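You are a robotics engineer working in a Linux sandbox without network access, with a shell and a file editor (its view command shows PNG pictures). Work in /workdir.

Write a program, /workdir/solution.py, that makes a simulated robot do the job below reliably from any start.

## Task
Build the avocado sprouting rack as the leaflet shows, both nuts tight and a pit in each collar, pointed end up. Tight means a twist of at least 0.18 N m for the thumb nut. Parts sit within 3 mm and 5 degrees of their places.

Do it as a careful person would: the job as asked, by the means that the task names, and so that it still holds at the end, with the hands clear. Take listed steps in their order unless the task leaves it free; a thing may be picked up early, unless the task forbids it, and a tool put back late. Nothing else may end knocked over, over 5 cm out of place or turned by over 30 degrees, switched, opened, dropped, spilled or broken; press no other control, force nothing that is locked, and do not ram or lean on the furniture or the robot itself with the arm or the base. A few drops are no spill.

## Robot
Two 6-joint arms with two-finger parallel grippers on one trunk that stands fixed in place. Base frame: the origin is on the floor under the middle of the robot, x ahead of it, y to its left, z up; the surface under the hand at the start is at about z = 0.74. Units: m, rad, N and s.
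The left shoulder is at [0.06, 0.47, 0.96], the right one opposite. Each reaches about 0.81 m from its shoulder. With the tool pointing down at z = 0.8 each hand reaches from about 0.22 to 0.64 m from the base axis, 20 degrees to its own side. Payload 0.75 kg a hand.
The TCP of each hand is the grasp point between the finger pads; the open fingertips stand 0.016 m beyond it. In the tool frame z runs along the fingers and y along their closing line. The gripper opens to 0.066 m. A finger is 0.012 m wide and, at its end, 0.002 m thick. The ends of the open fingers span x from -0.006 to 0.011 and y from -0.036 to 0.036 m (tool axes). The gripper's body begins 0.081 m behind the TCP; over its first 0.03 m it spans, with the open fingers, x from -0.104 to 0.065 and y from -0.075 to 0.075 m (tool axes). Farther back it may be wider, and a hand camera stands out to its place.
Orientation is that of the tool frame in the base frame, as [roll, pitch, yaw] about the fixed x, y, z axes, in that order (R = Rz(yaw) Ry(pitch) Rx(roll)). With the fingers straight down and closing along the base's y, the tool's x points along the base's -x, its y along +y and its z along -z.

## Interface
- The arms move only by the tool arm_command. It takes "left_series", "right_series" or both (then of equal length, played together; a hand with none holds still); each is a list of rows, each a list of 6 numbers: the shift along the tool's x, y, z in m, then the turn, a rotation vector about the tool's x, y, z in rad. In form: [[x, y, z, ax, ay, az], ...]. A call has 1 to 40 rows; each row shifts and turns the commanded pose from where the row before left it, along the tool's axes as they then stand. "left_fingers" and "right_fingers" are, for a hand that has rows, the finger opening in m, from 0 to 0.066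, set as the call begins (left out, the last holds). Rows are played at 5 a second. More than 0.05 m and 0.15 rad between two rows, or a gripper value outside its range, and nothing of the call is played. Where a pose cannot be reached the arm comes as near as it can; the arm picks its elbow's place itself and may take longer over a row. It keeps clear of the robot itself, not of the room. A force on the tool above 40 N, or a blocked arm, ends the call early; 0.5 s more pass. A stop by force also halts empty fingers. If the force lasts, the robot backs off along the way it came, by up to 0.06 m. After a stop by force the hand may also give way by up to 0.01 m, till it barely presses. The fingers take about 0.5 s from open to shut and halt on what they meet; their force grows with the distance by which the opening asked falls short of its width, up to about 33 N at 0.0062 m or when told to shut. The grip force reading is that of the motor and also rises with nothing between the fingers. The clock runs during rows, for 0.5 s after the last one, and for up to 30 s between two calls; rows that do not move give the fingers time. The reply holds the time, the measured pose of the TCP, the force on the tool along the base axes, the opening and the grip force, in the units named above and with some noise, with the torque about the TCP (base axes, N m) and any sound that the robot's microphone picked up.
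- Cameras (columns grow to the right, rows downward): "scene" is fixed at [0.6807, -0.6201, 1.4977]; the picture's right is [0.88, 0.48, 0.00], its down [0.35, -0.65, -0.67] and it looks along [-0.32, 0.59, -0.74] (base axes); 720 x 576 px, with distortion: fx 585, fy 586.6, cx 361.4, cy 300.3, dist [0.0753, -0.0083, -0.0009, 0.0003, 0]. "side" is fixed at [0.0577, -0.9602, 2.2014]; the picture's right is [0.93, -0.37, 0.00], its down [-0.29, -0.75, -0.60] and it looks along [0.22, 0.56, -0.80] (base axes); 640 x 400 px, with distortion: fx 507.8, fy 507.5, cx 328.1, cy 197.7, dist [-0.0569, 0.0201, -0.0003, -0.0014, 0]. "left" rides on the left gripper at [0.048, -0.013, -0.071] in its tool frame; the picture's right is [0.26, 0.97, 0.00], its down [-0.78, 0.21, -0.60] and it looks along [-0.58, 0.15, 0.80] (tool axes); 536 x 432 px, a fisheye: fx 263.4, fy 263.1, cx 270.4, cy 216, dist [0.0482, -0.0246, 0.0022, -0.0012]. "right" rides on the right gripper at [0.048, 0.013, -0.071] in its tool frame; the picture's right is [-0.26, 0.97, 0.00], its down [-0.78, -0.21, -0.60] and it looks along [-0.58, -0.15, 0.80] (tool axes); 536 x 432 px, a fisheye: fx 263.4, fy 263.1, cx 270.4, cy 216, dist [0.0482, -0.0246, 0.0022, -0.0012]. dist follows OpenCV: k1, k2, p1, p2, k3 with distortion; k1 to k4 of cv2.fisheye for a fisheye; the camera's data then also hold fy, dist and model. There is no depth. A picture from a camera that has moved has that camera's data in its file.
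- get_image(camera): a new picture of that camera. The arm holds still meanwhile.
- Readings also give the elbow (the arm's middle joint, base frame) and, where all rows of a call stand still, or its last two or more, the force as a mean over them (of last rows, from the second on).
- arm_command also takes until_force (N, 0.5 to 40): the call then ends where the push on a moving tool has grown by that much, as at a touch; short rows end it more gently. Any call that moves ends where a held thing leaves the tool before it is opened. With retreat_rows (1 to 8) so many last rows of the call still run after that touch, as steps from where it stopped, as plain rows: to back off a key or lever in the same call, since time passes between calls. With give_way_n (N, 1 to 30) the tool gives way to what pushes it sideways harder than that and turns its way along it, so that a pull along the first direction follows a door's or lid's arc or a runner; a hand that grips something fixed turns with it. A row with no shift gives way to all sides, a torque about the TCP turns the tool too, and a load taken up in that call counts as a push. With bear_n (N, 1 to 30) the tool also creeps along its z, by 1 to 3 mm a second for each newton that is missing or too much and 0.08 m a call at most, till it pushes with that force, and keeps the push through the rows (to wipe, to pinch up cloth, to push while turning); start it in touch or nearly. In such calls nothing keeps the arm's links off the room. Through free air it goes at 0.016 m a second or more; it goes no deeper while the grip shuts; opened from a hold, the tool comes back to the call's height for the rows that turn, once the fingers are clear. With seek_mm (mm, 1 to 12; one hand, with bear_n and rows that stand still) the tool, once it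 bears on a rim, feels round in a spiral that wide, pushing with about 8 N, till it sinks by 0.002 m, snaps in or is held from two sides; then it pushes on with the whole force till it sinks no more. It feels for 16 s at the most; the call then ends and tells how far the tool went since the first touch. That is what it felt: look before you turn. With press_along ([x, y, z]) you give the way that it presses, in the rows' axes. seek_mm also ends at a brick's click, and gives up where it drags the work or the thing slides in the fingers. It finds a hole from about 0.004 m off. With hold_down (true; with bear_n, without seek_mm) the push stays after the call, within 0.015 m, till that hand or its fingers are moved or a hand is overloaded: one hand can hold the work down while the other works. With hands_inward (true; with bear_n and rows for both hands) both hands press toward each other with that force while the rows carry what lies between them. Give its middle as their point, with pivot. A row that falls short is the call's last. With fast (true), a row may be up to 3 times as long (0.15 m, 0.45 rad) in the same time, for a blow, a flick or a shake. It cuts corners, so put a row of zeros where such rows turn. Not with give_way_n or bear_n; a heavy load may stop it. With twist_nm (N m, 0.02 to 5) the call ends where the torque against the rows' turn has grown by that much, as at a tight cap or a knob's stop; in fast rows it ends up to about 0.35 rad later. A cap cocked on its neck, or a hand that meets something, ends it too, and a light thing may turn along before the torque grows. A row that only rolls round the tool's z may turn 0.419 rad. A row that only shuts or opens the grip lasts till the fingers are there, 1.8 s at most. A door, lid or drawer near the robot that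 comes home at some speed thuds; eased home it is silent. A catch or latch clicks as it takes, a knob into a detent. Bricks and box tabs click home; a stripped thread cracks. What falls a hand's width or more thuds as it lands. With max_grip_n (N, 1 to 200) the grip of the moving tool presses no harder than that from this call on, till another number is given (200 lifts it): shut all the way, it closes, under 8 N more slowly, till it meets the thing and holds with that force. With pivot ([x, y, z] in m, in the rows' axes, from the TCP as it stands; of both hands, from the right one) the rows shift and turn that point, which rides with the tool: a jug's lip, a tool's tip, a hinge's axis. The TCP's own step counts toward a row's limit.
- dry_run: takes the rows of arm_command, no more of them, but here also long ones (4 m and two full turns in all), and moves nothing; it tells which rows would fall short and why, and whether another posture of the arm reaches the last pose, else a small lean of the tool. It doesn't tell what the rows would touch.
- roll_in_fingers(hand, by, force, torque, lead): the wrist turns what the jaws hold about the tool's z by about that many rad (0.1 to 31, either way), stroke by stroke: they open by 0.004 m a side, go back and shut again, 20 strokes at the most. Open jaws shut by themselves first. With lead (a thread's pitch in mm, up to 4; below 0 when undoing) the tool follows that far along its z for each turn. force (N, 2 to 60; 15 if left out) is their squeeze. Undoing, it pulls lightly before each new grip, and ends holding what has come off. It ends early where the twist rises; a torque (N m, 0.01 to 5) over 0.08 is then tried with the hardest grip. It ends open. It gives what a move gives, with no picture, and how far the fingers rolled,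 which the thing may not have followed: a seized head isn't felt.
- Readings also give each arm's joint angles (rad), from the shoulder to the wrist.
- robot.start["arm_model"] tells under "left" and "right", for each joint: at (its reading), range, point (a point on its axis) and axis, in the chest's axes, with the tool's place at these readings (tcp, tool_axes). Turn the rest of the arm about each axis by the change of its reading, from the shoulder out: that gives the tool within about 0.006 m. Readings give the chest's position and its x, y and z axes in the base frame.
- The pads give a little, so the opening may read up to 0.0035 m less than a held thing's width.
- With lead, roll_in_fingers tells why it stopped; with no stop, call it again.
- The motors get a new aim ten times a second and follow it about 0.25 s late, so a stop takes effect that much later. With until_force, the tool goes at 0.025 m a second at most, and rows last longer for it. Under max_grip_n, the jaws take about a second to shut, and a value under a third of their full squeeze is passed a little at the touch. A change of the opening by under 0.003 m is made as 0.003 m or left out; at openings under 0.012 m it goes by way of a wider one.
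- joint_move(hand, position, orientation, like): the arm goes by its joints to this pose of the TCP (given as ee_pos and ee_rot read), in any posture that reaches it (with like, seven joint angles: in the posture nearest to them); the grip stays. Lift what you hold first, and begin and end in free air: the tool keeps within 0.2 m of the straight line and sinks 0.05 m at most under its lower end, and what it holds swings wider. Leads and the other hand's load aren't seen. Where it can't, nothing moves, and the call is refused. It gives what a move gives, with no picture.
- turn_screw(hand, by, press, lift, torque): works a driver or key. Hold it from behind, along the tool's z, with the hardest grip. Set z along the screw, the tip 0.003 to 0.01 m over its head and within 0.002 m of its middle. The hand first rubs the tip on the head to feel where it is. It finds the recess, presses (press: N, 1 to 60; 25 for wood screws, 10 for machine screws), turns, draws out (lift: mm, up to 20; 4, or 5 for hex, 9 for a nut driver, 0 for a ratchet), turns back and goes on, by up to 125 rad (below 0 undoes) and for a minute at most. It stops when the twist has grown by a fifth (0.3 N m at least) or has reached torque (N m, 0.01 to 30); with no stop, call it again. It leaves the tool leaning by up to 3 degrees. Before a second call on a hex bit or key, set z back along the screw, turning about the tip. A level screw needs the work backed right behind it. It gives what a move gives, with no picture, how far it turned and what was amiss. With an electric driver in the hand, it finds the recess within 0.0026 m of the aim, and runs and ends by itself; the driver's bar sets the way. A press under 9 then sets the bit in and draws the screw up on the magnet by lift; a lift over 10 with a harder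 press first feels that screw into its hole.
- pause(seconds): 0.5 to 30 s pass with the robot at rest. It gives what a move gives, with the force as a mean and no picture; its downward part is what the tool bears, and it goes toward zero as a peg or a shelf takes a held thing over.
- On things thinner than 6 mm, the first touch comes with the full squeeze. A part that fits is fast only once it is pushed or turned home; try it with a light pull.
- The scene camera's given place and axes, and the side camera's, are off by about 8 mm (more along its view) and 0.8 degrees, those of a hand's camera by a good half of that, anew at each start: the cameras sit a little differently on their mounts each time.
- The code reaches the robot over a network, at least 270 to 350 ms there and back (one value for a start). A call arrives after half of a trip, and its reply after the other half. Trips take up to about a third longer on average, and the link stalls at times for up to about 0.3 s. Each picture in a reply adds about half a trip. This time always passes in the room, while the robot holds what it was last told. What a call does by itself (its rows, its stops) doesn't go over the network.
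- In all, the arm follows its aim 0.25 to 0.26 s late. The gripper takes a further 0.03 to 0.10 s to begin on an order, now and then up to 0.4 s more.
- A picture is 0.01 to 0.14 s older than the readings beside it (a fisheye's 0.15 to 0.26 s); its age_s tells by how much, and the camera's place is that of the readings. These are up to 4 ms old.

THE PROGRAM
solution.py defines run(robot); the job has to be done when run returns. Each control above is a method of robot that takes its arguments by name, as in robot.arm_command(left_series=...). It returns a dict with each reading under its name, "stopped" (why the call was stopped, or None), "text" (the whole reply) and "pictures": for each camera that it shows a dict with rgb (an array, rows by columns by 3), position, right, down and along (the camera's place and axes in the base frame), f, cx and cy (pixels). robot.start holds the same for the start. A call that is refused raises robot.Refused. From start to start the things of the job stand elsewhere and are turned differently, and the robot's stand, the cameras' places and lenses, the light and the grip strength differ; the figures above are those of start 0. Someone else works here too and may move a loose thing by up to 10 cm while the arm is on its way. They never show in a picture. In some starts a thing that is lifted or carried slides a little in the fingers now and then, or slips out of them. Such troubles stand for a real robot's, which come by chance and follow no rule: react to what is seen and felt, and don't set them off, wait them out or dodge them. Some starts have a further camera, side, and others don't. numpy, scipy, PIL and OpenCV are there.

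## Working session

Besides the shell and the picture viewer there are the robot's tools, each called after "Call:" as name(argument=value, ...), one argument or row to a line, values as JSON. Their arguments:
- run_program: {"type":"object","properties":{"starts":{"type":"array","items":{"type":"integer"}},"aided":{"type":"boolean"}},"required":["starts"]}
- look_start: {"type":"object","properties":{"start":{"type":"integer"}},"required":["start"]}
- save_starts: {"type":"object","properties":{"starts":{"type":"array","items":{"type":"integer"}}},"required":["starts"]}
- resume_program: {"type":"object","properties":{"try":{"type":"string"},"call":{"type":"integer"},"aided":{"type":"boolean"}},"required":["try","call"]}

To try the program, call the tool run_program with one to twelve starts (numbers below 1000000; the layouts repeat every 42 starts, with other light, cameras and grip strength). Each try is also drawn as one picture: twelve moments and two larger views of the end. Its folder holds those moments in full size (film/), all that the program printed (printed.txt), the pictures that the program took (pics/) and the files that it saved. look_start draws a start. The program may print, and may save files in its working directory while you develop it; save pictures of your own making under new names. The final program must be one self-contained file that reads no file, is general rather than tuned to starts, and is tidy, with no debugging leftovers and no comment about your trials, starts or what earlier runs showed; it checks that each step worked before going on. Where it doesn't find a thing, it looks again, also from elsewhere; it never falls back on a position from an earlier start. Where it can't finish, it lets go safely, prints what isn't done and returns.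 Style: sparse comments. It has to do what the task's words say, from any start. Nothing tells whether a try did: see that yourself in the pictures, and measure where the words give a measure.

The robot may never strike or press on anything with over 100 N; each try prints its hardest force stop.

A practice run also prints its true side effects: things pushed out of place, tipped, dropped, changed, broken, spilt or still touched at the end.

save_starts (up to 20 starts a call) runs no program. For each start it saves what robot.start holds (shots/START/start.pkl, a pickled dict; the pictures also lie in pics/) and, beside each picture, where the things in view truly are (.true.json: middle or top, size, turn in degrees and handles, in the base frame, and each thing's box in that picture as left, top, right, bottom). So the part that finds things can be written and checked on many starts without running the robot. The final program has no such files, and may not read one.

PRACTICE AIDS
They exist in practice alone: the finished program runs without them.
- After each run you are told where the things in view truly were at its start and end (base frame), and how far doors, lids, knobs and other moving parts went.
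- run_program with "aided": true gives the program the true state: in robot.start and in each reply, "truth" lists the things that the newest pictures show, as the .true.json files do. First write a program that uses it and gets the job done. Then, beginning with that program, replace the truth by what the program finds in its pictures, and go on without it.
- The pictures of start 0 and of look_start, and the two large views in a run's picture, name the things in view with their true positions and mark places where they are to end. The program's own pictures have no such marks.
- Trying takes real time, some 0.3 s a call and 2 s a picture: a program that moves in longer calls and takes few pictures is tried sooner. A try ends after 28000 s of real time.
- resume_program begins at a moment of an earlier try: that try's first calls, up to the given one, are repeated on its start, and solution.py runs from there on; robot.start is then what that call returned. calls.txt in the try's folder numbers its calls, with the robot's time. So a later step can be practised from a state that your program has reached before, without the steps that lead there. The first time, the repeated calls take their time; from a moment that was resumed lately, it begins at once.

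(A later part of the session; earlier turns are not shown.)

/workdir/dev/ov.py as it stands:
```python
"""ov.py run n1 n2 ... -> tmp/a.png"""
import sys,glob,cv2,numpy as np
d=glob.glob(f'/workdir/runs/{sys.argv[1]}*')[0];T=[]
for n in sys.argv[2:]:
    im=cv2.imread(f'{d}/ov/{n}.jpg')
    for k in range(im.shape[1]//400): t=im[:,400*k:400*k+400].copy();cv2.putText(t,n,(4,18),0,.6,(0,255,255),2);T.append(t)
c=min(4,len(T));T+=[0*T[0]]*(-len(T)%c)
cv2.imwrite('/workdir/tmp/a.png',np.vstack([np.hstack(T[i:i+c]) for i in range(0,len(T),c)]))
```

```bash
cd /workdir; awk '/tighten by/{on=1} on' runs/029_start8/out.txt | grep -v "settled\|route\|shut" | cut -c1-170 | head -120
```

```text
tighten by left tilt 25 arc 120
      align 0.85/230 [-1.  -0.3  1.1]
      fit#317 nut 0.58/114/0.64 [1.1 0.7 0.1] [-0.1 0.3 -0.5]
    stroke False False [-0.08, -0.14, 0.05] [-4.6, 4.1, -0.8] [-0.2  1.8 -2.6]
    stroke False False [0.0, 0.04, 0.07] [-4.1, 3.0, -0.4] [ 3.2  2.1 -2.1]
      align 0.86/231 [ 0.  -0.9  0.1]
      fit#329 nut 0.40/120/0.61 [-0.0 1.1 0.0] [-0.1 0.3 -0.1]
    height [-0.9 -1.8 92.3]
    stroke False False [-0.08, -0.03, 0.05] [-4.2, 2.3, -0.5] [ 4.   2.2 -0.9]
    stroke False False [-0.06, 0.08, 0.07] [-5.8, 2.7, 0.2] [ 5.3  2.  -1.1]
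      align 0.85/232 [-0.2  0.4 -0.3]
      fit#338 nut 0.49/120/0.64 [0.3 -0.2 0.0] [-0.2 -0.0 0.1]
    height [-1.2 -1.6 91.7]
    stroke False False [-0.02, 0.03, 0.07] [-4.3, 2.1, 0.0] [ 4.8  1.6 -0.5]
    stroke False False [-0.07, -0.05, 0.06] [-6.2, 2.9, -0.6] [ 1.4  1.8 -3.6]
      align 0.84/229 [0.2 0.3 0.3]
      fit#348 nut 0.36/121/0.58 [-0.5 -0.5 -0.0] [-0.3 0.0 0.0]
    height [-0.6 -1.  91. ]
    stroke False False [0.02, -0.03, 0.08] [-5.4, 2.7, 0.0] [ 4.4  1.9 -0.3]
    stroke False False [-0.09, -0.09, 0.09] [-4.9, 2.6, -0.2] [ 3.1  2.3 -0.9]
      align 0.84/227 [-0.1  0.1 -0.3]
      fit#357 nut 0.42/121/0.69 [-0.3 -0.1 0.0] [0.1 0.4 0.1]
    height [-0.2 -0.9 90.4]
    stroke False False [-0.12, -0.03, 0.08] [-5.3, 3.3, 0.9] [ 2.9  2.5 -2.1]
    stroke False False [-0.1, -0.07, 0.05] [-5.4, 2.5, -0.7] [ 2.   1.9 -1.6]
      align 0.84/225 [ 0.  -0.8 -0.1]
      fit#368 nut 0.41/118/0.64 [-0.4 0.9 0.0] [-0.1 0.3 0.0]
    height [ 0.2 -1.8 89.7]
    stroke False False [-0.01, -0.04, 0.03] [-5.0, 4.0, -3.0] [-0.9  0.5 -3.3]
    stroke False False [-0.08, 0.01, 0.08] [-4.6, 2.6, -0.7] [4.  1.2 0.4]
      align 0.85/225 [ 0.   0.2 -0. ]
      fit#382 nut 0.41/120/0.69 [0.2 -0.3 0.0] [-0.1 0.1 0.1]
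    height [ 0.1 -1.4 89. ]
    stroke False False [-0.07, -0.11, 0.06] [-5.1, 2.7, -1.9] [-0.8  0.9 -3.5]
    stroke False False [-0.1, -0.06, 0.06] [-5.5, 2.5, -0.4] [ 0.6  1.4 -2. ]
      align 0.85/224 [0.1 0.2 0.1]
      fit#394 nut 0.46/120/0.70 [0.2 -0.1 0.0] [0.0 -0.2 0.3]
    height [-0.1 -1.3 88.3]
    stroke False False [-0.03, -0.04, 0.05] [-5.2, 2.0, 0.0] [ 1.8  2.3 -1.8]
    stroke False False [-0.07, -0.01, 0.04] [-5.2, 2.8, -0.3] [ 3.7  1.6 -0.2]
      align 0.86/226 [-0.2  0.8 -0.1]
      fit#405 nut 0.37/121/0.66 [-0.4 -0.5 0.0] [0.2 0.2 0.2]
    height [ 0.3 -0.8 87.7]
    stroke False False [-0.11, -0.11, 0.1] [-4.2, 2.6, -0.3] [ 1.8  1.5 -2.3]
    stroke False False [-0.05, -0.14, 0.15] [-3.9, 0.4, 0.3] [ 3.3  2.2 -0.4]
      align 0.86/225 [ 0.2 -0.5  0.2]
      fit#417 nut 0.42/120/0.67 [0.0 0.1 0.0] [0.0 0.0 0.1]
    height [ 0.3 -0.9 87. ]
    stroke False False [-0.05, 0.04, 0.1] [-7.0, 4.7, 0.4] [1.2 1.1 0.5]
   [#426 arm_command] stopped in row 3 (left hand): the torque grew by the amount asked; the commanded pose is now the measured one ['stopped in row 3 (left hand): the to
    stroke True False [-0.01, -0.01, -0.12] [-2.7, 2.6, -0.2] [-4.3  0.3  0.6]
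      align 0.86/225 [-0.   0.2 -0.1]
      fit#429 nut 0.33/120/0.76 [-0.3 -0.1 0.0] [-0.1 0.1 -0.0]
TROUBLE the nut is not where it should be
      align 0.85/238 [ 0.7  1.3 -1. ]
      align 0.79/230 [-1.3 -1.2  1.6]
      align 0.88/232 [-0.6 -1.8 -0.5]
      fit#442 rail 0.84/700/0.87 [-0.0 0.0 0.0] [-0.0 -0.0 -0.0]
      fit#442 yellow 0.71/283/0.90 [-0.2 0.2 0.0] [0.0 0.0 -0.2]
      fit#442 blue 0.75/474/0.89 [-0.0 0.4 0.5] [0.0 0.0 0.1]
      fit#442 red 0.74/395/0.92 [-0.2 0.2 0.2] [-0.1 -0.0 0.3]
      align 0.77/230 [-1.1 -1.2  1.4]
      align 0.85/238 [ 1.1  1.3 -1.5]
      align 0.89/233 [ 0.5 -0.5 -1.8]
      align 0.74/205 [-0.2  0.   0. ]
      fit#442 nut 0.73/284/0.71 [-0.6 -0.6 0.0] [-0.0 -0.1 0.5]
--- checkpoint 442 t=903.3 real=999
tighten by left tilt 20 arc 110
      align 0.79/231 [ 0.5 -0.3 -0.1]
      fit#444 nut 0.63/109/0.59 [0.3 0.4 0.0] [-0.0 0.5 -0.1]
   [#453 arm_command] stopped in row 3 (left hand): the torque grew by the amount asked; the commanded pose is now the measured one ['stopped in row 3 (left hand): the to
    stroke True False [0.01, -0.01, -0.07] [-4.3, 4.4, -1.7] [2.1 0.1 3.7]
      align 0.84/232 [ 0.5  0.2 -0.2]
      fit#456 nut 0.20/122/0.61 [-1.1 0.0 0.0] [-0.1 0.0 0.1]
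TROUBLE the nut is not where it should be
      align 0.71/229 [-0.8  0.1  0.2]
      align 0.87/239 [ 1.4 -0.4 -1.4]
      fit#469 base 0.62/354/0.83 [-1.1 -1.5 0.0] [-0.0 -0.0 -0.1]
      align 0.86/239 [ 1.3 -0.4 -1.2]
      align 0.73/229 [-1.3  0.4  1.3]
      fit#469 rail 0.80/466/0.86 [0.0 -0.0 -0.0] [-0.0 -0.0 -0.0]
      fit#469 blue 0.77/444/0.88 [-0.2 -0.7 -0.1] [0.0 -0.0 0.6]
      fit#469 red 0.70/297/0.90 [-0.3 -1.1 0.5] [-0.1 0.0 0.4]
      align 0.71/229 [-1.3  0.4  1.2]
      align 0.82/236 [ 1.9  0.6 -1.3]
      align 0.87/239 [ 1.4 -0.4 -1.4]
      align 0.69/201 [0.2 0.1 0.4]
      fit#469 nut 0.29/292/0.80 [-1.4 0.8 0.0] [0.1 -0.1 0.0]
   lost nut [494.  27. 839.] 0.2882259285390717 292 0.8049747513608407
      align 0.85/235 [ 2.   1.  -1.7]
      align 0.74/250 [-0.9  0.3  2.4]
      align 0.71/237 [-2.  -1.   1.8]
      align 0.86/244 [-0.5 -1.4  0.3]
      fit#487 base 0.65/659/0.85 [-0.3 0.3 0.0] [-0.0 -0.0 0.2]
      align 0.70/248 [-0.9  0.1  1.7]
      align 0.86/238 [ 0.5 -0.4 -1.3]
      align 0.85/244 [ 0.4 -1.6 -1.5]
      align 0.71/238 [-1.2 -1.1  0.1]
      fit#487 rail 0.78/968/0.85 [-0.0 -0.0 0.0] [-0.0 -0.0 -0.0]
      fit#487 blue 0.76/651/0.93 [-0.2 0.4 0.6] [0.0 0.0 0.0]
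      fit#487 red 0.75/558/0.90 [-0.1 0.0 0.1] [0.0 -0.0 -0.0]
      fit#487 pit 0.88/114/0.77 [0.3 0.0 0.4] [-0.0 0.1 0.5]
      align 0.85/236 [ 0.8 -0.2 -1.7]
      align 0.74/249 [-0.9  0.2  2.5]
      align 0.83/244 [-1.2 -0.5  0.8]
      align 0.80/246 [-0.3  0.4  0.5]
      fit#529 base 0.66/612/0.86 [0.1 0.0 0.0] [-0.0 0.0 0.1]
      align 0.70/248 [-0.8  0.1  1.7]
      align 0.86/238 [ 0.5 -0.4 -1.3]
      align 0.83/245 [-0.4 -0.7 -0.9]
      align 0.80/246 [ 0.6  0.2 -1.3]
      fit#529 rail 0.80/981/0.88 [-0.0 -0.0 0.0] [-0.0 -0.0 -0.0]
      fit#529 yellow 0.75/278/0.90 [0.2 -1.2 -0.1] [0.0 -0.0 0.1]
      fit#529 blue 0.75/656/0.92 [-0.1 0.3 0.4] [0.1 -0.0 -0.1]
      fit#529 red 0.78/601/0.90 [-0.1 0.1 0.2] [0.1 0.1 0.1]
      fit#529 pit 0.86/154/0.78 [0.0 -0.1 -0.1] [-0.1 -0.0 0.1]
      fit#529 pit 0.91/113/0.87 [-0.7 -0.8 -0.1] [-0.1 -0.1 -0.0]
      fit#529 pit 0.87/152/0.73 [-0.7 0.4 -0.1] [-0.1 0.0 0.1]
      fit#529 vase 0.68/304/0.82 [0.8 0.7 0.3] [0.2 0.1 -1.4]
      fit#529 vase 0.66/451/0.80 [0.1 0.3 0.3] [-0.0 -0.1 -1.4]
```

```bash
cd /workdir; python3 dev/ov.py 029_start8 317 329 348 405 429 444 456 469
```

```text
(no output)
```

View /workdir/tmp/a.png

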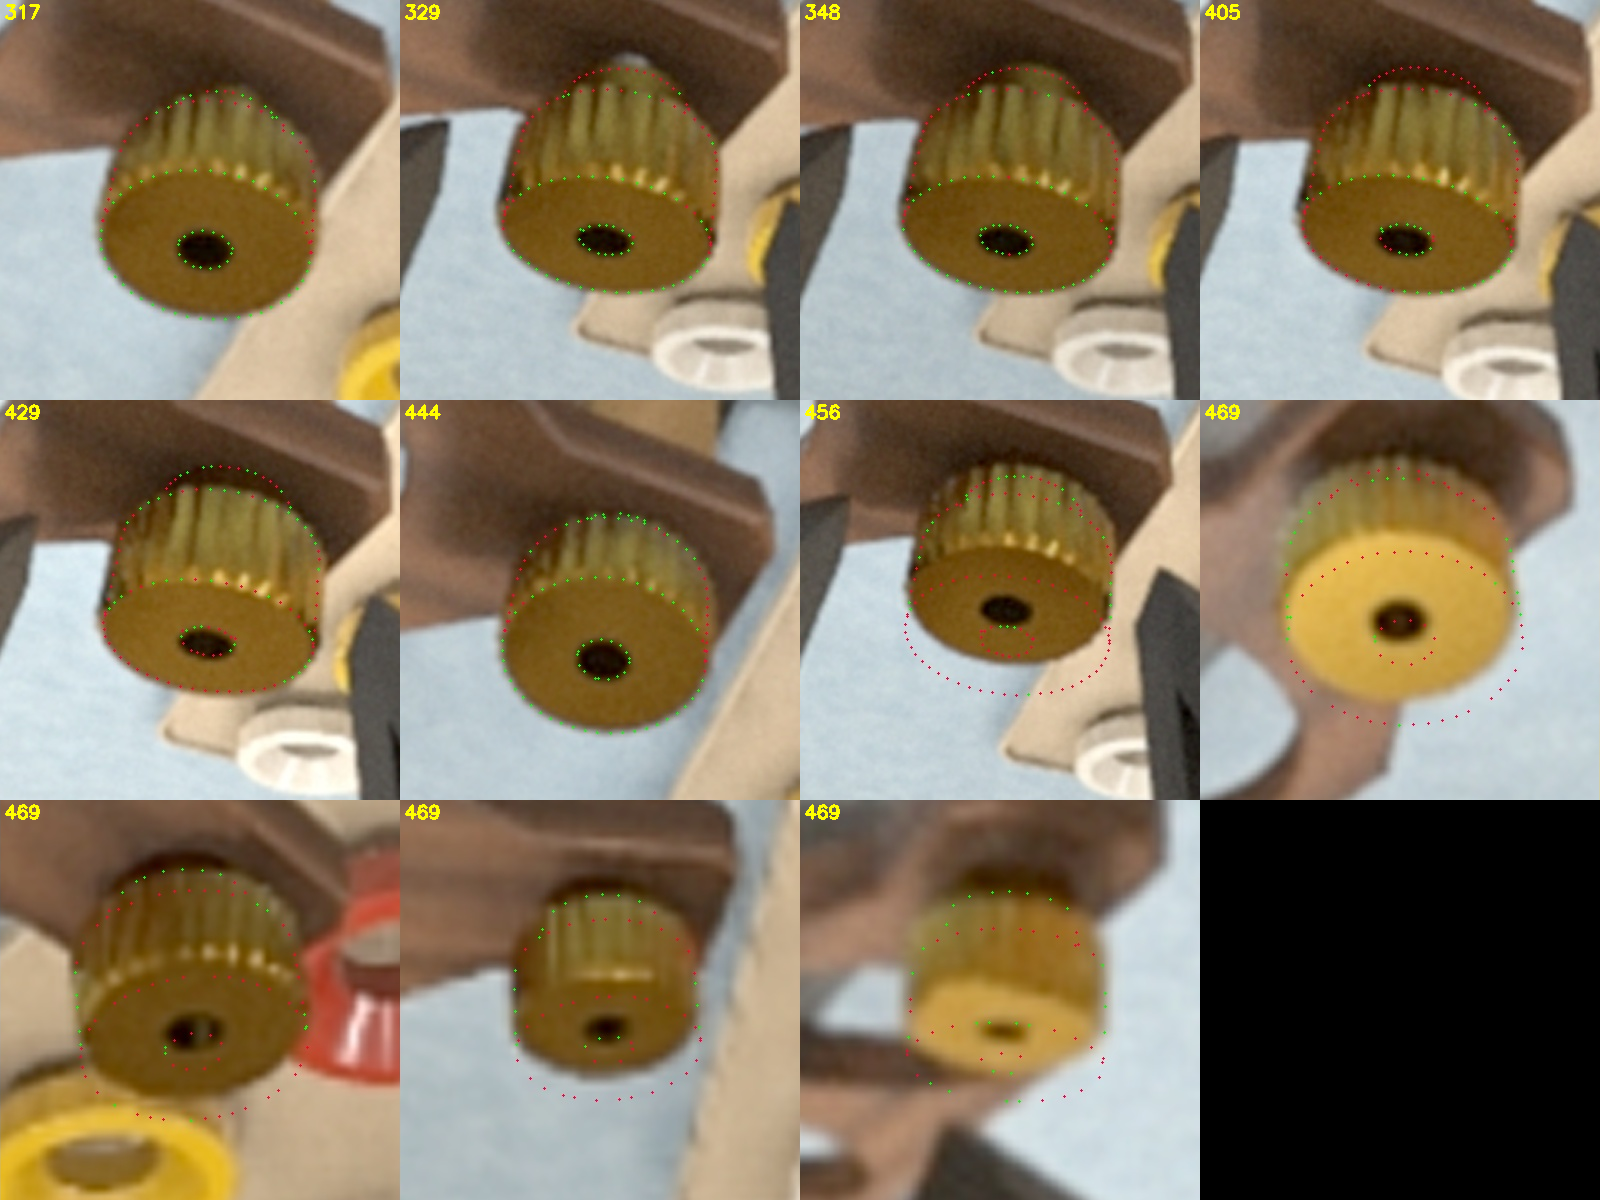

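```bash
cd /workdir; for s in 0 1 2 3 5 6 7 11; do echo; echo == $s; awk '/pick vase/{on=1} on' runs/029_start$s/out.txt | grep "^pick\|deliver\|gap\|placed off\|TROUBLE\|lost\|found\|heard" | awk '/gap/{gsub(/[\[\]]/,"");printf "g(%s,%s,%s) ",$2,$3,$4;next} /^pick/{printf "\n%s %s t%s ",$2,substr($4,1,1),$8;next} /deliver/{printf "c%s: ",$NF;next} /placed/{gsub(/  +/," ");sub(/placed off/,"P");printf "%s",$0;next} {printf " |%s",substr($0,1,60)}' | cut -c1-330; done
```

```text
== 0

vase r t30 c0.8: g(-0.2,0.,2.7) g(0.6,0.3,1.9)  P [ 0.4 -0.6 0.8] [-0.3 0.2 -1. ]
vase r t20 c0.3: g(0.9,0.9,2.)  P [0.2 0.6 1.2] [0.1 0.3 2.6]
vase r t0 c0.1: g(-1.,0.6,0.7)  P [-1.3 0.7 1. ] [0.1 0.6 2.6]
vase r t0 c0.0: g(-0.2,-0.1,1.2)  P [ 0.4 -0.2 0.9] [-0.1 0.4 -2.7]
yellow l t0 c0.0: g(1.3,-0.4,-0.)  P [ 1.1 -1.2 1. ] [ 0.1 0.3 -1.2]
blue l t10  |TROUBLE the left arm stopped in row 7 (left hand): the held c0.2:  |TROUBLE the blue is not where it should be |   lost blue [409.   3. 895.] 0.36407291623909777 220 0.0643 |   found blue [340. 243. 746.] 0 0.7427026336536997 0.887097
blue l t10 c0.2: g(-0.5,-0.4,1.7)  P [ 0.8 -1.3 1.2] [-0.1 0.4 0. ]
white l t25 c0.6: g(1.3,-3.4,9.) g(0.2,-3.5,8.) g(2.1,-5.3,7.8) g(-1.2,0.3,1.3)  P [-0.7 -0.2 0.5] [0.1 0.3 1. ]
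red l t35 c2.1: g(0.1,-0.7,1.)  P [ 0.1 -0.8 0.7] [0.1 0.6 0.3]
pit l t10 c3.1: g(0.1,-0.4,1.9) g(-0.7,0.6,2.6) g(0.2,-0.5,2.1) g(-0.6,-0.3,5.5) g(-0.2,-0.5,2.7) g(1.1,-1.4,2.2) g(-0.1,-0.5,2.2)  |TROUBLE out of the left arm's reachc8.0:  P [-0.9 -1.2 2.9] [-0.4 -0.7 -1.2]
pit l t10 c3.6: g(0.6,-0.3,1.9) g(-0.5,0.7,2.2) g(1.1,-0.9,3.1) g(-0.1,0.4,1.7) g(-0.4,0.3,1.9) g(-0.,0.1,2.3) g(-0.3,0.5,2.2) g(-0.3,-0.2,1.8) g(0.1,0.2,1.6) g(-0.,-0.4,2.7) g(1.9,-2.4,6.7) g(0.6,0.4,3.4)  |TROUBLE the pit does not go inc3.8: g(-0.2,-0.1,1.9) g(0.3,-0.3,2.9) g(-0.4,-0.1,2.2) g(1.8,-1.3,8.) g(-0.4,0.3,1.9) g(1.6

== 1

vase r t20 c0.3: g(-0.7,-0.9,2.2)  P [ 0.1 -0.6 0.6] [-0.2 -0.8 0.6]
vase r t10 c0.1: g(0.5,-0.,0.6)  P [-0.7 0.5 0.7] [ 0.3 -0.3 1.3]
vase r t0 c0.0: g(0.4,0.3,0.5)  P [-0.4 0.5 0.5] [-0.1 -0.4 -0.3]
vase r t0 c0.0: g(-0.4,0.2,0.7)  P [ 0.3 -0.2 0.2] [-0.3 -0.6 -2.3]
yellow l t10 c0.1: g(0.7,0.8,1.7)  P [ 2.5 -0.5 2.5] [-0.2 0.1 -0.3]
yellow l t10 c0.1: g(3.3,-0.6,1.)  P [ 3.2 -0.5 0.6] [-0.4 0.1 -0.8]
yellow l t10 c0.1: g(1.7,-0.6,1.)  P [ 1.5 -0.7 0.6] [-0.3 -0.3 -1.1]
blue l t25 c0.5: g(2.9,0.8,8.6) g(2.8,0.6,8.2) g(-1.,-0.2,1.3)  P [-1.6 -0.2 0.8] [-0. -0.1 -3.7]
white l t35 c1.8: g(1.4,-1.1,1.1)  P [0.9 0. 0.7] [ 0. -0.3 1.7]
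red l t0 c4.1:  P [ 1.8 -1.2 1.3] [-0. 0.1 0.9]
red r t0 c0.0: g(1.9,-0.7,1.8)  P [ 0.4 -0.9 0.5] [-0.2 -0.4 -1.7]
pit l t25 c7.5:  P [ 2.6 -0.4 1.9] [ 1.3 1.3 -0.9]
pit r t0 c1.7: g(0.,0.5,1.7) g(-0.7,0.8,1.9) g(-0.7,0.7,1.7) g(-0.6,0.5,1.7) g(-0.7,0.6,1.7) g(-0.5,0.7,1.5) g(-0.8,0.4,1.8) g(-0.9,0.,2.) g(-0.1,0.4,2.3) g(-0.5,0.9,1.8) g(1.3,1.3,3.8) g(-0.3,0.5,1.6)  |TROUBLE the pit does not go inc1.7: g(5.3,-3.4,-1.3)  P [ 0.5 -4.6 -1.2] [ 2.7 -1.9 1. ]
pit r t0 c2.8: g(0.2,2.9,5.5) g(0.2,1.,1.8) g(-0.3,1.1,5.5)  |TROUBLE out of the right arm's reachc2.1: g(-0.2,-0.,1.5) g(-0.5,-0.2,1.4)  P [-0.4 -0.2 1.6] [ 0.4 -0.5 0.9]
pit l t0 c7.1:  P [ 1.1 -2.5 2.5] [ 0.1 0.1 -4. ]
pit r t0 c1.8: g(-0.9,0.5,1.9) g(-0.6,0.3,1.7) g(-0.5,0.5,1.7) g(-0.4,0.4,1.6) g(-0.4,0.4,1.4) g(-0.8,0.4,1.6) g(-0.7,0.4,1.4) g(-0.6,0.5,1.5) g(-0.6,0.5,1.7) g(-0.7,0.4,1.5) g(-0.7,0.5,1.5) g(-0.8,0.3,1.6)  |TROUBLE the pit does not go inc2.7: g(-0.9,0.5,2.5) g(1.4,0.1,0.7)  P [0.5 0.9 0.3] [ 1.9 -1.4 -0.9]
pit l t10 c4.2: g(1.6,-1.,3.5) g(-0.2,-0.2,5.6)  |TROUBLE out of the left arm's reachc7.8:  P [ 2. -2. -0.1] [-1.6 -3.8 0.5]
pit l t10 c3.8: g(-0.5,-0.1,2.7) g(0.5,0.3,3.8) g(-0.5,0.3,2.1) g(1.4,-0.9,3.8) g(1.1,-1.6,3.4) g(-0.7,0.6,1.6) g(0.1,-0.2,2.7) g(-0.2,-0.1,1.7) g(0.1,0.6,3.) g(-0.4,0.,1.6) g(-0.7,0.4,2.1) g(-0.7,0.3,1.8)  |TROUBLE the pit does not go incstops): cdeliver: 

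== 2

vase r t10 c4.1:  P [-1.2 2.7 0.4] [-0.1 -0.3 -0.3]
vase l t0 c0.0: g(-0.6,-1.6,0.8)  P [ 0.1 -0.7 1. ] [ 0.2 -0.4 -1.1]
vase r t45 c2.7: g(-3.8,-2.6,78.9) g(1.2,-0.3,1.6)  P [1.5 0.2 1.4] [ 0.5 -0.5 3.3]
vase r t35 c1.1: g(0.2,-0.8,1.3)  P [-0. -0.4 0.9] [-0.3 -0.5 0.4]
vase r t20 c0.8: g(-0.2,-1.4,1.2)  P [-0.6 -1.4 0.4] [-0.3 -0.2 0.1]
yellow l t0 c0.0: g(-0.8,0.1,1.5)  P [ 0.7 -1.5 1.2] [ 0. -0. 0.7]
blue l t10 c0.1: g(-0.1,-1.,1.7)  P [ 0. -1.1 1.5] [0.1 0.1 0. ]
white l t20 c0.3: g(0.3,-0.5,1.4)  P [ 0.2 -0.1 1.2] [-0.1 -0.1 0.9]
red l t30 c0.9: g(-0.4,0.2,0.8)  P [-0.4 0.2 0.8] [ 0. 0.1 -1. ]
pit l t0 c3.3: g(-2.,0.7,7.1)  |TROUBLE the blue is not where it should be |   lost blue [497. 101. 861.] 0.23450540296859043 223 0.6272 |   lost white [496.  34. 861.] 0.21542582117031522 477 0.942 |   lost red [499. -31. 862.] 0.18770758704649995 668 0.91107 |   lost nut [502. -84. 838.] 0.13567858932541832 244 0.71483 |   los

== 3

vase r t35 c1.1: g(0.,-0.5,2.)  P [ 0.3 -0.2 0.8] [ 0.2 -0.2 -0.7]
vase r t20 c0.5: g(-0.,0.4,1.8)  P [0.1 0.4 0.7] [0.3 0. 1.3]
vase r t10 c0.1: g(0.4,0.6,0.8)  P [1.1 0.2 0.4] [-0.2 -0.3 -2.1]
vase r t10 c0.1: g(-0.1,0.1,1.)  P [ 1.8 -0.7 0.2] [-0.4 -0.8 1.3]
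yellow l t25 c0.5: g(0.5,0.3,1.)  P [ 0.7 -0.4 0.9] [-0. 0. -0.5]
blue l t35 c1.4: g(0.,0.3,0.6)  P [ 0.2 -0.1 0.5] [-0. 0.4 -0.8]
white l t35 c5.4:  P [ 3.1 -1.6 1.5] [-0. 0.1 -1.2]
white r t10 c0.1: g(0.7,0.3,1.3)  P [ 0.2 -0.3 0.5] [-0.2 0.2 -2.7]
red l t10 c4.7:  P [ 3.7 -2.3 1.8] [ 0.1 -0.1 0.1]
red r t10 c0.1: g(0.3,0.8,1.4)  P [-0.5 0.5 1.2] [ 0.1 0. -0.8]
pit l t35 c4.9: g(0.6,-0.6,2.7) g(0.9,-1.9,4.1) g(1.1,-0.4,1.3)  P [ 1.6 -1.3 -0.3] [-6. -5.6 4.3]
pit l t35 c5.8: g(-0.2,0.5,1.3)  P [0.9 0.5 1.3] [ 0. -5. -0.1]
pit r t20 c4.3: g(1.,0.2,2.1) g(0.,-0.,1.)  P [0. 0. 1.7] [ 1.2 -1.9 0.6]
pit l t10 c7.8:  P [ 0.6 -4.6 2.1] [-1.2 0.8 -0.6]
pit r t10 c5.3: g(-0.8,0.4,1.9) g(-0.4,0.6,1.6) g(-0.4,0.3,1.6) g(-0.7,0.2,1.4) g(-0.7,0.2,1.3)  P [-1.3 0.3 1.5] [ 0.3 2.5 -0.2]
pit l t20 c4.6: g(-1.9,1.3,2.2) g(1.3,-1.5,2.4)  |TROUBLE out of the left arm's reachc9.4:  P [ 1.6 -2.1 2.1] [-1.8 -0.5 0.5]
pit l t25 c4.4: g(-0.5,0.7,1.5) g(-0.5,0.7,1.5) g(1.7,-2.8,4.9) g(-0.5,0.7,1.4)  P [-0.9 0.3 1.7] [-0.1 1.9 1.5]
pit l t25 c7.5:  P [ 2.4 -3.8 2.3] [-1.4 -0.8 3.1]
pit r t0 c3.5: g(0.1,-0.6,1.9) g(0.3,-1.,2.1) g(0.2,-0.5,2.) g(1.2,0.4,2.7) g(-0.3,-0.2,2.1) g(-0.1,-0.,1.9) g(0.3,-0.3,1.9) g(0.2,-0.4,2.) g(0.2,-0.5,1.9) g(0.4,-0.4,1.4)  P [ 0.8 -1.1 2.2] [-2.4 -2. 1.4]

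== 5

vase r t40 c1.5: g(0.,-0.6,1.9)  P [ 0.6 -1.2 1.3] [-0.9 -0.1 -0.2]
vase r t25 c0.7: g(-0.3,-0.6,1.9)  P [-0.8 -1.5 0.8] [-0.4 -0.3 1.7]
vase r t10 c0.5: g(4.2,4.5,5.4) g(-0.9,-0.3,0.6)  P [-0.4 0.1 0.7] [-0. -0.3 1.5]
vase r t0 c0.0: g(-0.6,0.3,1.1)  P [ 0.6 -0.6 0.7] [-0.4 -0.9 -2.4]
yellow l t0 c0.0: g(1.1,-0.1,0.8)  P [ 0.6 -1.6 1.2] [ 0.2 -0.2 0.5]
blue l t0 c0.0: g(-0.4,-0.3,2.)  P [-1.4 -0.6 2.8] [ 1.7 -0.6 -1.2]
blue l t0 c0.0: g(0.3,-0.5,1.7)  P [-0.2 -0.2 3.1] [ 2.2 0.3 -0.3]
blue l t0 c0.0: g(-1.,-1.5,3.2) g(-1.4,-0.6,2.4)  P [-0.1 -2.2 -0.1] [ 0.1 -0.5 1.4]
white l t10 c0.5: g(0.3,0.3,1.1)  P [0.6 0.3 0.5] [ 0. -0.1 0.6]
red l t25 c1.0: g(-0.2,0.7,1.1)  P [-0.2 1.2 0.6] [-0.1 -0.1 -0.9]
pit l t0 c2.5: g(-0.4,0.1,1.6) g(-0.2,-0.2,1.6) g(-0.5,-0.2,1.7) g(-0.6,0.3,1.9) g(0.2,-0.8,4.8) g(0.7,-1.,3.4) g(0.4,-1.2,5.5) g(1.1,-0.9,4.3) g(0.7,-0.9,2.8) g(-0.1,-0.,2.5) g(1.,-0.7,3.6) g(0.9,-0.4,2.1)  |TROUBLE the pit does not go inc4.6: g(0.7,-0.5,3.2) g(1.1,0.6,4.6) g(1.6,0.3,5.5) g(1.,0.6,4.6) g(0.8,0.6,4.5) g(3.6,-1.2
pit l t0 c2.5: g(-0.,0.3,0.5)  P [-0.2 0.2 2. ] [-0.7 -1.1 -0.7]
pit l t10 c3.6: g(-0.9,0.4,2.4) g(-0.8,0.3,2.3) g(-0.8,0.4,2.4) g(-0.3,0.1,2.) g(-0.3,0.8,2.6) g(-0.7,0.5,2.2) g(-0.6,1.3,3.2) g(-0.1,-0.1,2.3) g(3.2,-2.6,6.6) g(2.1,-2.7,7.9) g(3.9,-3.6,8.9) g(-0.2,0.2,2.8)  |TROUBLE the pit does not go inc5.8: g(-0.3,0.6,1.8) g(-0.4,0.4,1.6) g(-0.8,1.5,2.2) g(-0.5,0.5,1.4)  P [-0.9 0.2 2.4] [-
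pit l t0 c2.7: g(-0.1,0.4,3.1) g(0.,0.5,2.5) g(-0.1,0.6,2.2) g(0.1,0.3,1.9) g(0.1,0.4,1.7) g(0.3,0.2,1.7) g(0.3,0.5,1.8) g(0.3,0.6,1.4) g(0.2,0.7,1.4) g(0.2,0.5,1.)  P [0.7 0.1 1.7] [-1.3 -2.3 2.4]
pit l t25 c4.6: g(-0.2,0.6,1.6) g(-0.3,-0.1,2.1) g(-0.5,0.7,1.3)  P [-0.3 0.1 1.4] [-1. -0.2 -1. ]

== 6

vase r t40 c1.4: g(0.8,1.,1.4)  P [0.4 1.8 1.1] [ 0.5 -0.1 -0.9]
vase r t25 c0.5: g(-1.,0.6,1.5)  P [-1. 0.1 0.8] [-0.2 0.1 -0. ]
vase r t10 c0.1: g(2.6,3.6,5.6) g(-0.,0.6,0.7)  P [-1. 0.3 0.6] [0.1 0.1 0.7]
vase r t0 c0.0: g(-0.2,-0.7,0.6)  P [ 0.6 -0.6 0.5] [-0.2 -0.1 2.1]
yellow l t0 c0.0: g(-0.2,-0.3,1.2)  P [-0. -0.4 0.5] [ 0.1 -0.1 -0.3]
blue l t0 c0.0: g(1.3,-1.8,1.8)  P [ 0.7 -2.5 1.9] [ 0.9 -0.5 1.5]
blue l t0 c0.0: g(-2.7,-1.9,9.4)  |TROUBLE the vase is not where it should bec0.1:  |TROUBLE the vase is not where it should be |   lost vase [394.  51. 754.] 0.2943682614170438 477 0.56602 |   found vase [700. -34. 765.] 89 0.5592516975502713 0.58436 |TROUBLE the blue cannot be set down as it is held |TROUBLE the blue cannot be

== 7

vase r t30 c1.3: g(0.2,-0.8,3.) g(-0.5,1.5,3.7) g(0.4,1.7,1.2)  P [0.3 1.3 0.4] [ 0.1 -0.6 -0.5]
vase r t20 c0.5: g(0.5,1.6,0.9)  P [0.3 0.6 0.2] [ 0. -0.6 -0.6]
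vase r t10 c0.1: g(0.4,-0.1,0.4)  P [ 0.1 -0.3 0.3] [-0.1 -0.7 1.4]
vase r t0 c0.0: g(-0.2,-0.1,1.3)  P [ 1.2 -0.5 0.4] [-0.3 -0.6 -0.2]
yellow l t10 c0.1: g(0.9,0.1,0.9)  P [0.8 0.2 1.1] [ 0.7 -0.3 -1.1]
blue l t20 c0.4: g(-0.4,0.1,1.3)  P [-0.9 0. 1. ] [ 0. -0.6 2.6]
white l t30 c1.0: g(0.5,-0.9,3.1) g(-1.2,-0.,0.9)  P [-1.4 0. 0.5] [ 0.3 -0.2 2.3]
red l t0 c4.4:  P [-0.1 0.9 0.6] [ 0. -0.6 -0.3]
red r t10 c0.1: g(0.7,1.5,1.6)  P [-0.4 -0.1 1.4] [ 0.3 -0.7 -1.2]
pit l t20 c4.0: g(-1.8,0.2,1.8) g(-1.1,0.3,1.6) g(-0.7,-0.,1.5) g(-0.8,0.3,1.5) g(0.8,-1.5,3.1) g(1.6,-1.1,3.4) g(-1.1,0.6,0.9)  P [0.2 0.3 1.8] [ 0.2 -3.6 1.1]
pit l t30 c4.7: g(0.3,-0.9,2.) g(-0.5,-0.2,1.5) g(0.,-0.1,2.1) g(1.3,-0.6,2.8) g(1.5,-1.5,3.3) g(0.7,-0.5,2.) g(0.5,-0.7,2.2) g(-0.,-0.9,2.3) g(1.5,-0.5,3.8) g(-0.8,-0.8,1.6) g(1.3,-1.4,5.) g(0.3,-0.2,2.2)  |TROUBLE the pit does not go inc4.6: g(-0.4,-0.5,1.4) g(0.,1.8,2.3) g(0.6,-0.6,2.1) g(0.9,-0.5,1.5) g(-2.,0.5,2.8) g(-0.1,0
pit l t0 c2.3: g(-0.,-0.7,2.) g(0.2,-0.4,1.7) g(-1.1,-1.8,1.9) g(-1.5,-1.9,1.8) g(0.3,-0.,2.4) g(-1.5,-1.6,1.7) g(-1.5,-1.8,1.6) g(-1.5,-1.3,1.5) g(-1.4,-1.6,1.7) g(0.3,-0.2,2.2) g(-1.2,-1.7,1.4)  P [-1.9 -0.8 1.1] [-0.3 2.9 0.5]
pit l t10 c7.0:  P [-1. 0.6 1.1] [2.2 0.8 0.2]
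pit r t0 c2.7: g(-0.,0.8,2.1) g(-0.8,0.1,2.9) g(0.1,0.4,1.9) g(-0.1,0.4,1.6) g(-0.1,0.7,1.7) g(0.1,0.4,2.) g(0.4,1.,2.8) g(-0.1,0.5,1.5) g(-0.3,1.,1.9) g(-0.2,0.5,1.4) g(-0.1,0.6,1.8) g(0.9,1.,2.2)  |TROUBLE the pit does not go inc4.9: g(1.7,0.2,2.2) g(1.3,0.,2.4) g(0.7,-0.2,1.)  P [ 1.9 -1.1 2.5] [-2.9 -5. -0.4]
pit r t0 c2.6: g(-0.5,-0.6,2.) g(-0.5,-0.5,1.5) g(-0.6,-0.5,1.7) g(-0.5,-0.5,1.6) g(-0.7,-0.6,1.8) g(0.,-0.3,1.4)  P [-1.1 -0.5 2.7] [ 0.4 1.5 -0.1]

== 11

vase r t25 c0.6: g(-0.6,-0.6,2.5)  P [ 0.4 -0.5 0.7] [ 0.2 -0.6 -0.4]
vase r t20 c0.3: g(0.8,-0.1,1.4)  P [ 0.6 -0.4 0.7] [ 0.2 -0.7 2. ]
vase r t10 c0.1: g(0.,-1.3,0.5)  P [-0.4 -0.7 0.4] [ 0.1 -0.6 -0.4]
vase r t0 c0.0: g(0.5,0.8,0.5)  P [ 1.1 -0. -0. ] [-0.1 -0.8 0.5]
yellow l t20 c0.3: g(0.5,-0.8,1.1)  P [ 0.3 -0.7 0.9] [ 0. -0.4 -2. ]
blue l t30 c0.8: g(-0.4,-0.8,1.4)  P [ 0.3 -1.3 0.9] [ 0. -0.2 1.8]
white l t40 c3.2: g(0.2,-1.,2.8) g(3.4,-3.2,10.7) g(2.5,-4.,7.7) g(0.3,0.3,6.3) g(1.5,-3.9,12.7) g(4.7,-4.4,13.6) g(-0.2,1.,2.3)  P [0. 0.6 0.2] [ 1. -0.5 2.1]
red l t0 c4.4:  P [-0.3 1.4 0.7] [-0.2 -0.9 1.1]
red r t10 c0.1: g(0.1,0.3,1.7)  P [0.3 0.4 1. ] [ 0.1 -0.6 2. ]
pit l t30 c4.7: g(-1.1,1.,1.5) g(-1.1,1.1,1.6) g(-0.7,1.,1.3)  P [-0. 0.2 1.5] [-1.7 -2.1 0.4]
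pit l t10 c7.0:  P [ 1.4 -3.3 0.1] [-1.2 0.5 1.4]
pit r t0 c1.7: g(-0.7,0.4,1.7) g(-0.9,0.,1.7) g(-1.1,-0.2,2.) g(-0.6,0.2,1.6) g(0.9,-0.1,2.1) g(-0.2,0.1,1.2)  P [0.7 0.1 1.3] [-0.5 -5.1 0.6]
pit r t0 c1.8: g(-0.3,0.4,1.7) g(-0.5,0.3,1.4) g(-0.5,0.3,1.2)  P [-0.1 1.9 0.9] [ 5.5 -1.1 2.5]
pit r t0 c1.7: g(0.1,-0.3,2.3) g(-0.4,-0.5,1.5) g(-0.5,-0.7,1.4)  P [-1.1 1.3 1.2] [ 3.4 2.7 -1.3]
pit r t0 c2.4: g(0.7,0.8,0.6)  P [0.3 2.6 0.7] [ 7.9 -4.1 1.3]
pit r t0 c1.9: g(-0.6,-0.1,1.3)  P [ 0.2 -0. 1.1] [-0.1 -2. 0.5]
pit l t20 c4.1: g(-1.2,-1.1,2.5) g(0.3,-0.5,2.9) g(1.8,-3.,5.7) g(0.2,-1.6,4.) g(-1.1,-0.2,2.1) g(-1.1,-0.1,1.7) g(-1.4,0.5,2.4) g(-0.7,-0.1,1.8) g(-0.2,-0.4,2.6) g(-0.4,0.3,1.9) g(-0.9,0.2,1.7) g(-1.2,-0.,2.5)  |TROUBLE the pit does not go inc8.9:  P [ 1.3 -6.1 1.7] [-0.4 0.9 1.7]
pit l t20 c2.9: g(0.5,-0.5,2.4) g(-1.4,0.4,1.5) g(-0.9,1.,1.9) g(-0.6,1.6,3.3) g(-1.5,-0.4,2.8) g(-1.4,-0.4,2.) g(-0.8,-0.4,2.1) g(-0.7,-2.2,3.8) g(-0.7,-0.3,1.9) g(-1.3,0.,1.3)  P [-0.4 -0.1 2. ] [-0.7 -2.1 -1.9]
pit l t10 c6.9:  P [-0.2 0.2 0.2] [ 3.4 3.1 -0.3]
pit r t0 c2.2: g(-0.8,-0.3,1.6) g(-0.3,-0.2,1.9) g(-0.3,-0.1,1.7) g(-0.5,-0.1,1.8) g(-1.3,-0.2,2.3) g(2.3,0.9,4.8) g(0.1,0.2,2.4) g(1.9,1.3,4.) g(3.1,2.5,6.) g(0.1,0.,2.2) g(0.3,0.3,2.2) g(0.3,0.2,2.2)  |TROUBLE the pit does not go inc5.0: g(-0.4,0.1,1.5) g(-0.5,0.,1.3)  P [ 0.3 -0.1 1.3] [-0.1 -2.6 -3. ]
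```

```bash
cd /workdir; awk '/pick pit/{on=1} on' runs/029_start2/out.txt | grep -v "settled\|route\|shut" | cut -c1-190 | head -40; echo ======; awk '/pick blue/{on=1} on' runs/029_start6/out.txt | grep -v "settled\|route\|shut" | cut -c1-190 | head -64
```

```text
pick pit by left cost 3.4 tilt 0 heading -1
      fit#733 pit 0.87/75/0.89 [0.7 0.1 -0.5] [-0.1 -0.1 0.2]
  deliver pit by left to [481. 103. 866.] cost 3.3
      align 0.53/121 [ 6.6 -0.9  1.2]
      align 0.68/172 [-5.  -0.8 -1.7]
      fit#744 blue 0.42/305/0.70 [0.8 0.2 0.1] [0.0 -0.0 0.2] | pit 0.54/133/0.52 [0.6 0.6 0.6] [1.5 -2.7 0.4]
      fit#744 blue 0.43/311/0.69 [0.6 0.7 0.1] [0.0 -0.0 -0.6] | pit 0.52/135/0.54 [0.3 0.3 0.1] [2.4 -3.9 -0.1]
      fit#744 blue 0.43/310/0.69 [0.0 0.2 0.0] [-0.1 -0.1 0.1] | pit 0.54/133/0.53 [0.6 0.5 0.6] [2.0 -2.9 0.3]
      align 0.57/141 [ 4.4 -0.8  0.5]
      align 0.68/177 [-9.6  0.6 -1.9]
      fit#748 blue 0.43/249/0.64 [1.5 -0.7 0.0] [0.1 -0.1 0.4] | pit 0.61/120/0.57 [0.4 0.3 0.7] [-0.5 0.8 0.3]
    sunk to -0: [-0.  -0.6  3.9] -3.3 [2.4, -2.2, 5.2]
    sunk to -2: [ 0.2 -0.6  3.8] -4.6 [0.0, 0.6, 3.9]
      align 0.51/130 [ 1.5 -1.1  0.6]
      align 0.67/179 [-9.8  1.6 -1.8]
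      fit#761 blue 0.31/240/0.49 [1.3 -0.8 0.0] [-0.0 -0.1 0.0] | pit 0.60/115/0.48 [-0.1 0.4 3.0] [0.7 -4.0 0.3]
    gap [-2.   0.7  7.1]
      align 0.38/138 [2.7 0.5 1.9]
      align 0.67/177 [-9.5  1.6 -2.2]
      fit#767 blue 0.28/240/0.42 [-1.0 1.1 -0.0] [-0.4 0.0 0.5] | pit 0.57/120/0.44 [-0.3 0.1 -0.1] [-0.9 -1.7 -0.2]
TROUBLE the blue is not where it should be
      align 0.29/154 [-5.6  1.5 -1.3]
      align 0.41/155 [-1.7 -0.7 -3.5]
      fit#780 base 0.34/206/0.44 [2.1 0.1 0.0] [-0.0 -0.0 0.1]
      align 0.29/154 [-5.6  1.5 -1.3]
      align 0.41/155 [-1.7 -0.7 -3.5]
      fit#780 blue 0.23/223/0.63 [-0.2 0.0 -0.0] [-0.1 0.0 -0.5]
   lost blue [497. 101. 861.] 0.23450540296859043 223 0.6272173333585287
      align 0.29/154 [-5.6  1.5 -1.3]
      align 0.41/155 [-1.7 -0.7 -3.5]
      align 0.35/120 [-1.   2.4 -4.4]
      fit#780 white 0.22/477/0.94 [-1.7 0.9 -0.0] [0.1 -0.2 -0.0]
   lost white [496.  34. 861.] 0.21542582117031522 477 0.942603005269593
      align 0.20/124 [ 1.1  2.7 -0.2]
      align 0.29/172 [ 0.5  1.5 -2.3]
      align 0.38/165 [-2.6  0.3 -2.4]
      align 0.35/120 [-1.   2.4 -4.4]
      fit#780 red 0.19/668/0.91 [-0.5 0.1 -0.0] [-0.0 0.3 0.2]
   lost red [499. -31. 862.] 0.18770758704649995 668 0.9110774127580135
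      align 0.29/171 [-6.2  1.3 -1.3]
======
pick blue by left cost 0.0 tilt 0 heading -29
      fit#696 blue 0.72/222/0.85 [-0.3 -0.5 1.4] [-0.2 -0.0 0.7]
  deliver blue by left to [398.  47. 856.] cost 0.0
      align 0.68/130 [-0.6 -0.3  0.2]
      align 0.73/95 [ 0.8 -0.2  0.4]
      fit#708 vase 0.56/214/0.56 [0.7 -0.6 0.1] [0.1 0.1 0.1] | blue 0.62/356/0.49 [0.3 -0.5 -3.2] [1.0 0.7 -0.3]
      align 0.67/114 [ 0.4 -0.  -0.8]
      align 0.79/92 [ 0.4 -0.1  1.2]
      fit#711 vase 0.55/92/0.45 [-1.3 1.9 0.1] [-0.0 0.0 0.1] | blue 0.63/356/0.47 [0.0 -0.0 -0.1] [0.8 -0.0 -0.3]
    sunk to -2: [ 1.8 -1.   1.7] 0.5 [-0.9, 0.3, 0.3]
    sunk to -4: [ 2.  -1.3  1. ] 6.3 [0.7, -1.9, 6.1]
      align 0.61/106 [ 0.9 -0.1 -0.5]
      align 0.76/96 [-0.6 -0.7  2. ]
      fit#718 vase 0.61/41/0.52 [-0.6 0.9 0.0] [0.2 0.2 0.3] | blue 0.64/343/0.51 [-0.1 0.1 0.2] [0.3 0.6 -0.1]
    gap [ 1.3 -1.8  1.8]
      align 0.57/116 [ 0.6 -0.2 -0.8]
      align 0.76/92 [-1.2 -0.5  3. ]
      fit#723 vase 0.71/41/0.39 [0.5 0.6 0.0] [0.2 -0.2 0.3] | blue 0.64/366/0.64 [1.4 -2.4 1.1] [0.9 -0.5 1.8]
  placed off [ 0.7 -2.5  1.9] [ 0.9 -0.5  1.5]
--- checkpoint 723 t=1439.6 real=1667
pick blue by left cost 0.1 tilt 0 heading -69
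      fit#726 blue 0.68/223/0.53 [-0.4 0.2 0.6] [-0.5 0.2 -0.2]
  deliver blue by left to [398.  49. 854.] cost 0.0
      align 0.84/75 [-0.4 -0.1 -1.4]
      align 0.57/85 [-1.6 -2.1  3.2]
      fit#736 vase 0.41/152/0.31 [1.0 -1.7 0.1] [-0.1 -0.1 -0.3] | blue 0.53/355/0.45 [-0.0 -0.0 -0.1] [-0.2 -0.2 0.6]
      fit#736 vase 0.46/149/0.31 [0.2 -2.2 0.2] [-0.1 0.2 0.1] | blue 0.57/355/0.48 [0.2 -0.4 -1.4] [-1.6 -0.6 0.0]
      fit#736 vase 0.47/147/0.27 [-0.2 -0.0 0.2] [-0.0 0.1 0.2] | blue 0.55/355/0.48 [0.1 -0.6 -1.4] [-1.6 -0.7 -0.5]
      align 0.76/77 [-0.2  0.2  0.2]
      align 0.70/60 [-1.  -0.9  3.3]
      fit#740 vase 0.41/65/0.18 [-0.2 1.7 0.1] [-0.2 0.1 0.1] | blue 0.51/358/0.37 [0.2 -1.0 -1.4] [0.3 -0.1 -0.4]
      fit#740 vase 0.37/78/0.21 [-1.0 1.9 0.1] [-0.2 -0.0 0.2] | blue 0.52/361/0.38 [0.3 -1.1 -1.8] [-0.2 -0.7 0.1]
      fit#740 vase 0.48/85/0.20 [-1.4 0.3 0.1] [-0.2 -0.0 -0.0] | blue 0.52/362/0.38 [0.2 -1.1 -1.8] [-0.4 -0.7 0.1]
    sunk to -2: [ 1.5 -3.1  6.4] 8.0 [1.1, -2.4, 8.5]
      align 0.66/69 [ 0.3 -0.2  0.1]
      align 0.56/76 [-1.6 -1.3  3.1]
      fit#748 vase 0.46/61/0.18 [1.0 0.7 0.1] [-0.3 -0.1 -0.1] | blue 0.44/360/0.40 [-0.4 1.6 1.2] [8.6 4.4 0.2]
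      fit#748 vase 0.46/76/0.15 [-0.2 2.5 0.1] [-0.4 0.0 0.1] | blue 0.53/353/0.42 [-0.6 1.9 1.5] [10.3 5.2 1.3]
      fit#748 vase 0.45/78/0.14 [-0.7 -0.3 0.0] [-0.2 0.2 -0.0] | blue 0.47/356/0.40 [-0.6 1.9 1.7] [9.8 4.5 -0.2]
    gap [-2.7 -1.9  9.4]
      align 0.63/68 [-0.9  0.3  2.1]
      align 0.69/50 [-0.2  0.8  1.1]
      fit#751 vase 0.46/95/0.14 [-0.6 1.2 0.1] [-0.3 -0.1 -0.2] | blue 0.63/346/0.54 [-0.1 0.1 0.3] [0.3 0.2 -0.1]
    sunk to -2: [ 2.7 -3.9  6.3] 9.0 [-0.5, -2.5, 9.6]
      align 0.62/68 [0.7 0.2 0.3]
      align 0.61/63 [-1.  -1.1  0.6]
      fit#755 vase 0.42/67/0.20 [-0.8 -0.6 -0.0] [0.2 0.2 0.2] | blue 0.27/338/0.52 [-0.5 1.5 -2.1] [1.9 0.2 -0.0]
      fit#755 vase 0.30/98/0.20 [0.1 -0.1 0.0] [0.1 0.2 0.2] | blue 0.56/334/0.58 [-0.4 1.4 0.9] [14.9 5.0 -0.4]
TROUBLE the vase is not where it should be
      align 0.61/148 [-0.4 -0.8  0.3]
      align 0.61/106 [-0.9 -1.6  0.9]
      align 0.65/145 [-0.9  0.1 -0.3]
      fit#767 base 0.61/264/0.76 [0.1 0.4 0.0] [0.0 0.0 0.1]
      align 0.61/151 [ 0.2  0.2 -0.4]
      align 0.60/106 [-0.7  0.7 -0.5]
      align 0.64/144 [-0.9 -0.1  0.2]
      fit#767 yellow 0.57/315/0.33 [-0.1 0.8 0.0] [-0.1 0.5 0.2]
      align 0.61/152 [-0.2 -0.2  0.4]
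      align 0.62/107 [-0.9 -1.7  0.7]
      align 0.65/147 [-0.9  0.1 -0.4]
      fit#767 vase 0.56/436/0.62 [-0.1 0.1 0.1] [0.1 -0.0 -0.3]
      align 0.62/105 [-0.4 -1.3  0.9]
      align 0.63/145 [ 0.4  1.3 -1.1]
      align 0.65/144 [-0.2  1.3 -1. ]
```

```bash
cd /workdir; awk '/pick red/{on=1} /pick pit/{on=0} on' runs/029_start2/out.txt | grep "align\|fit#" | cut -c1-150 | head -20; python3 dev/ov.py 029_start2 744 761; cp tmp/a.png tmp/b.png;  python3 dev/ov.py 029_start6 708 718 736 748; python3 -c "
import cv2,numpy as np
cv2.imwrite('/workdir/tmp/a.png',np.vstack([cv2.imread('/workdir/tmp/b.png'),cv2.imread('/workdir/tmp/a.png')]))"
```

```text
      fit#702 red 0.65/209/0.95 [-0.7 0.7 0.6] [0.3 -0.1 0.8]
      align 0.74/93 [0.2 0.1 0.4]
      align 0.71/105 [ 0.4 -1.7  0. ]
      fit#713 vase 0.57/266/0.56 [-0.2 0.0 0.1] [0.1 0.1 -0.1] | red 0.64/337/0.76 [-0.1 0.2 -0.8] [-0.6 0.1 0.1]
      align 0.69/98 [-0.1 -0.  -0.2]
      align 0.71/101 [ 0.6 -1.4  0.1]
      fit#719 vase 0.56/200/0.57 [0.3 0.7 0.1] [0.2 0.2 -0.0] | red 0.61/334/0.68 [-0.0 -0.0 0.0] [-0.1 0.1 -0.1]
      align 0.69/99 [ 0.1  0.  -0.2]
      align 0.68/92 [ 0.5 -1.6  0.6]
      fit#725 vase 0.70/64/0.50 [-0.0 0.1 0.1] [0.1 -0.1 0.2] | red 0.67/318/0.70 [-0.2 0.2 0.2] [0.5 0.6 -0.2]
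      align 0.71/98 [-0.2  0.1  0.3]
      align 0.72/100 [ 0.6 -1.8  0.3]
      fit#730 vase 0.71/61/0.46 [-0.2 0.6 0.0] [-0.0 -0.1 -0.5] | red 0.66/361/0.80 [-0.9 1.0 1.0] [0.0 0.1 -1.0]
```

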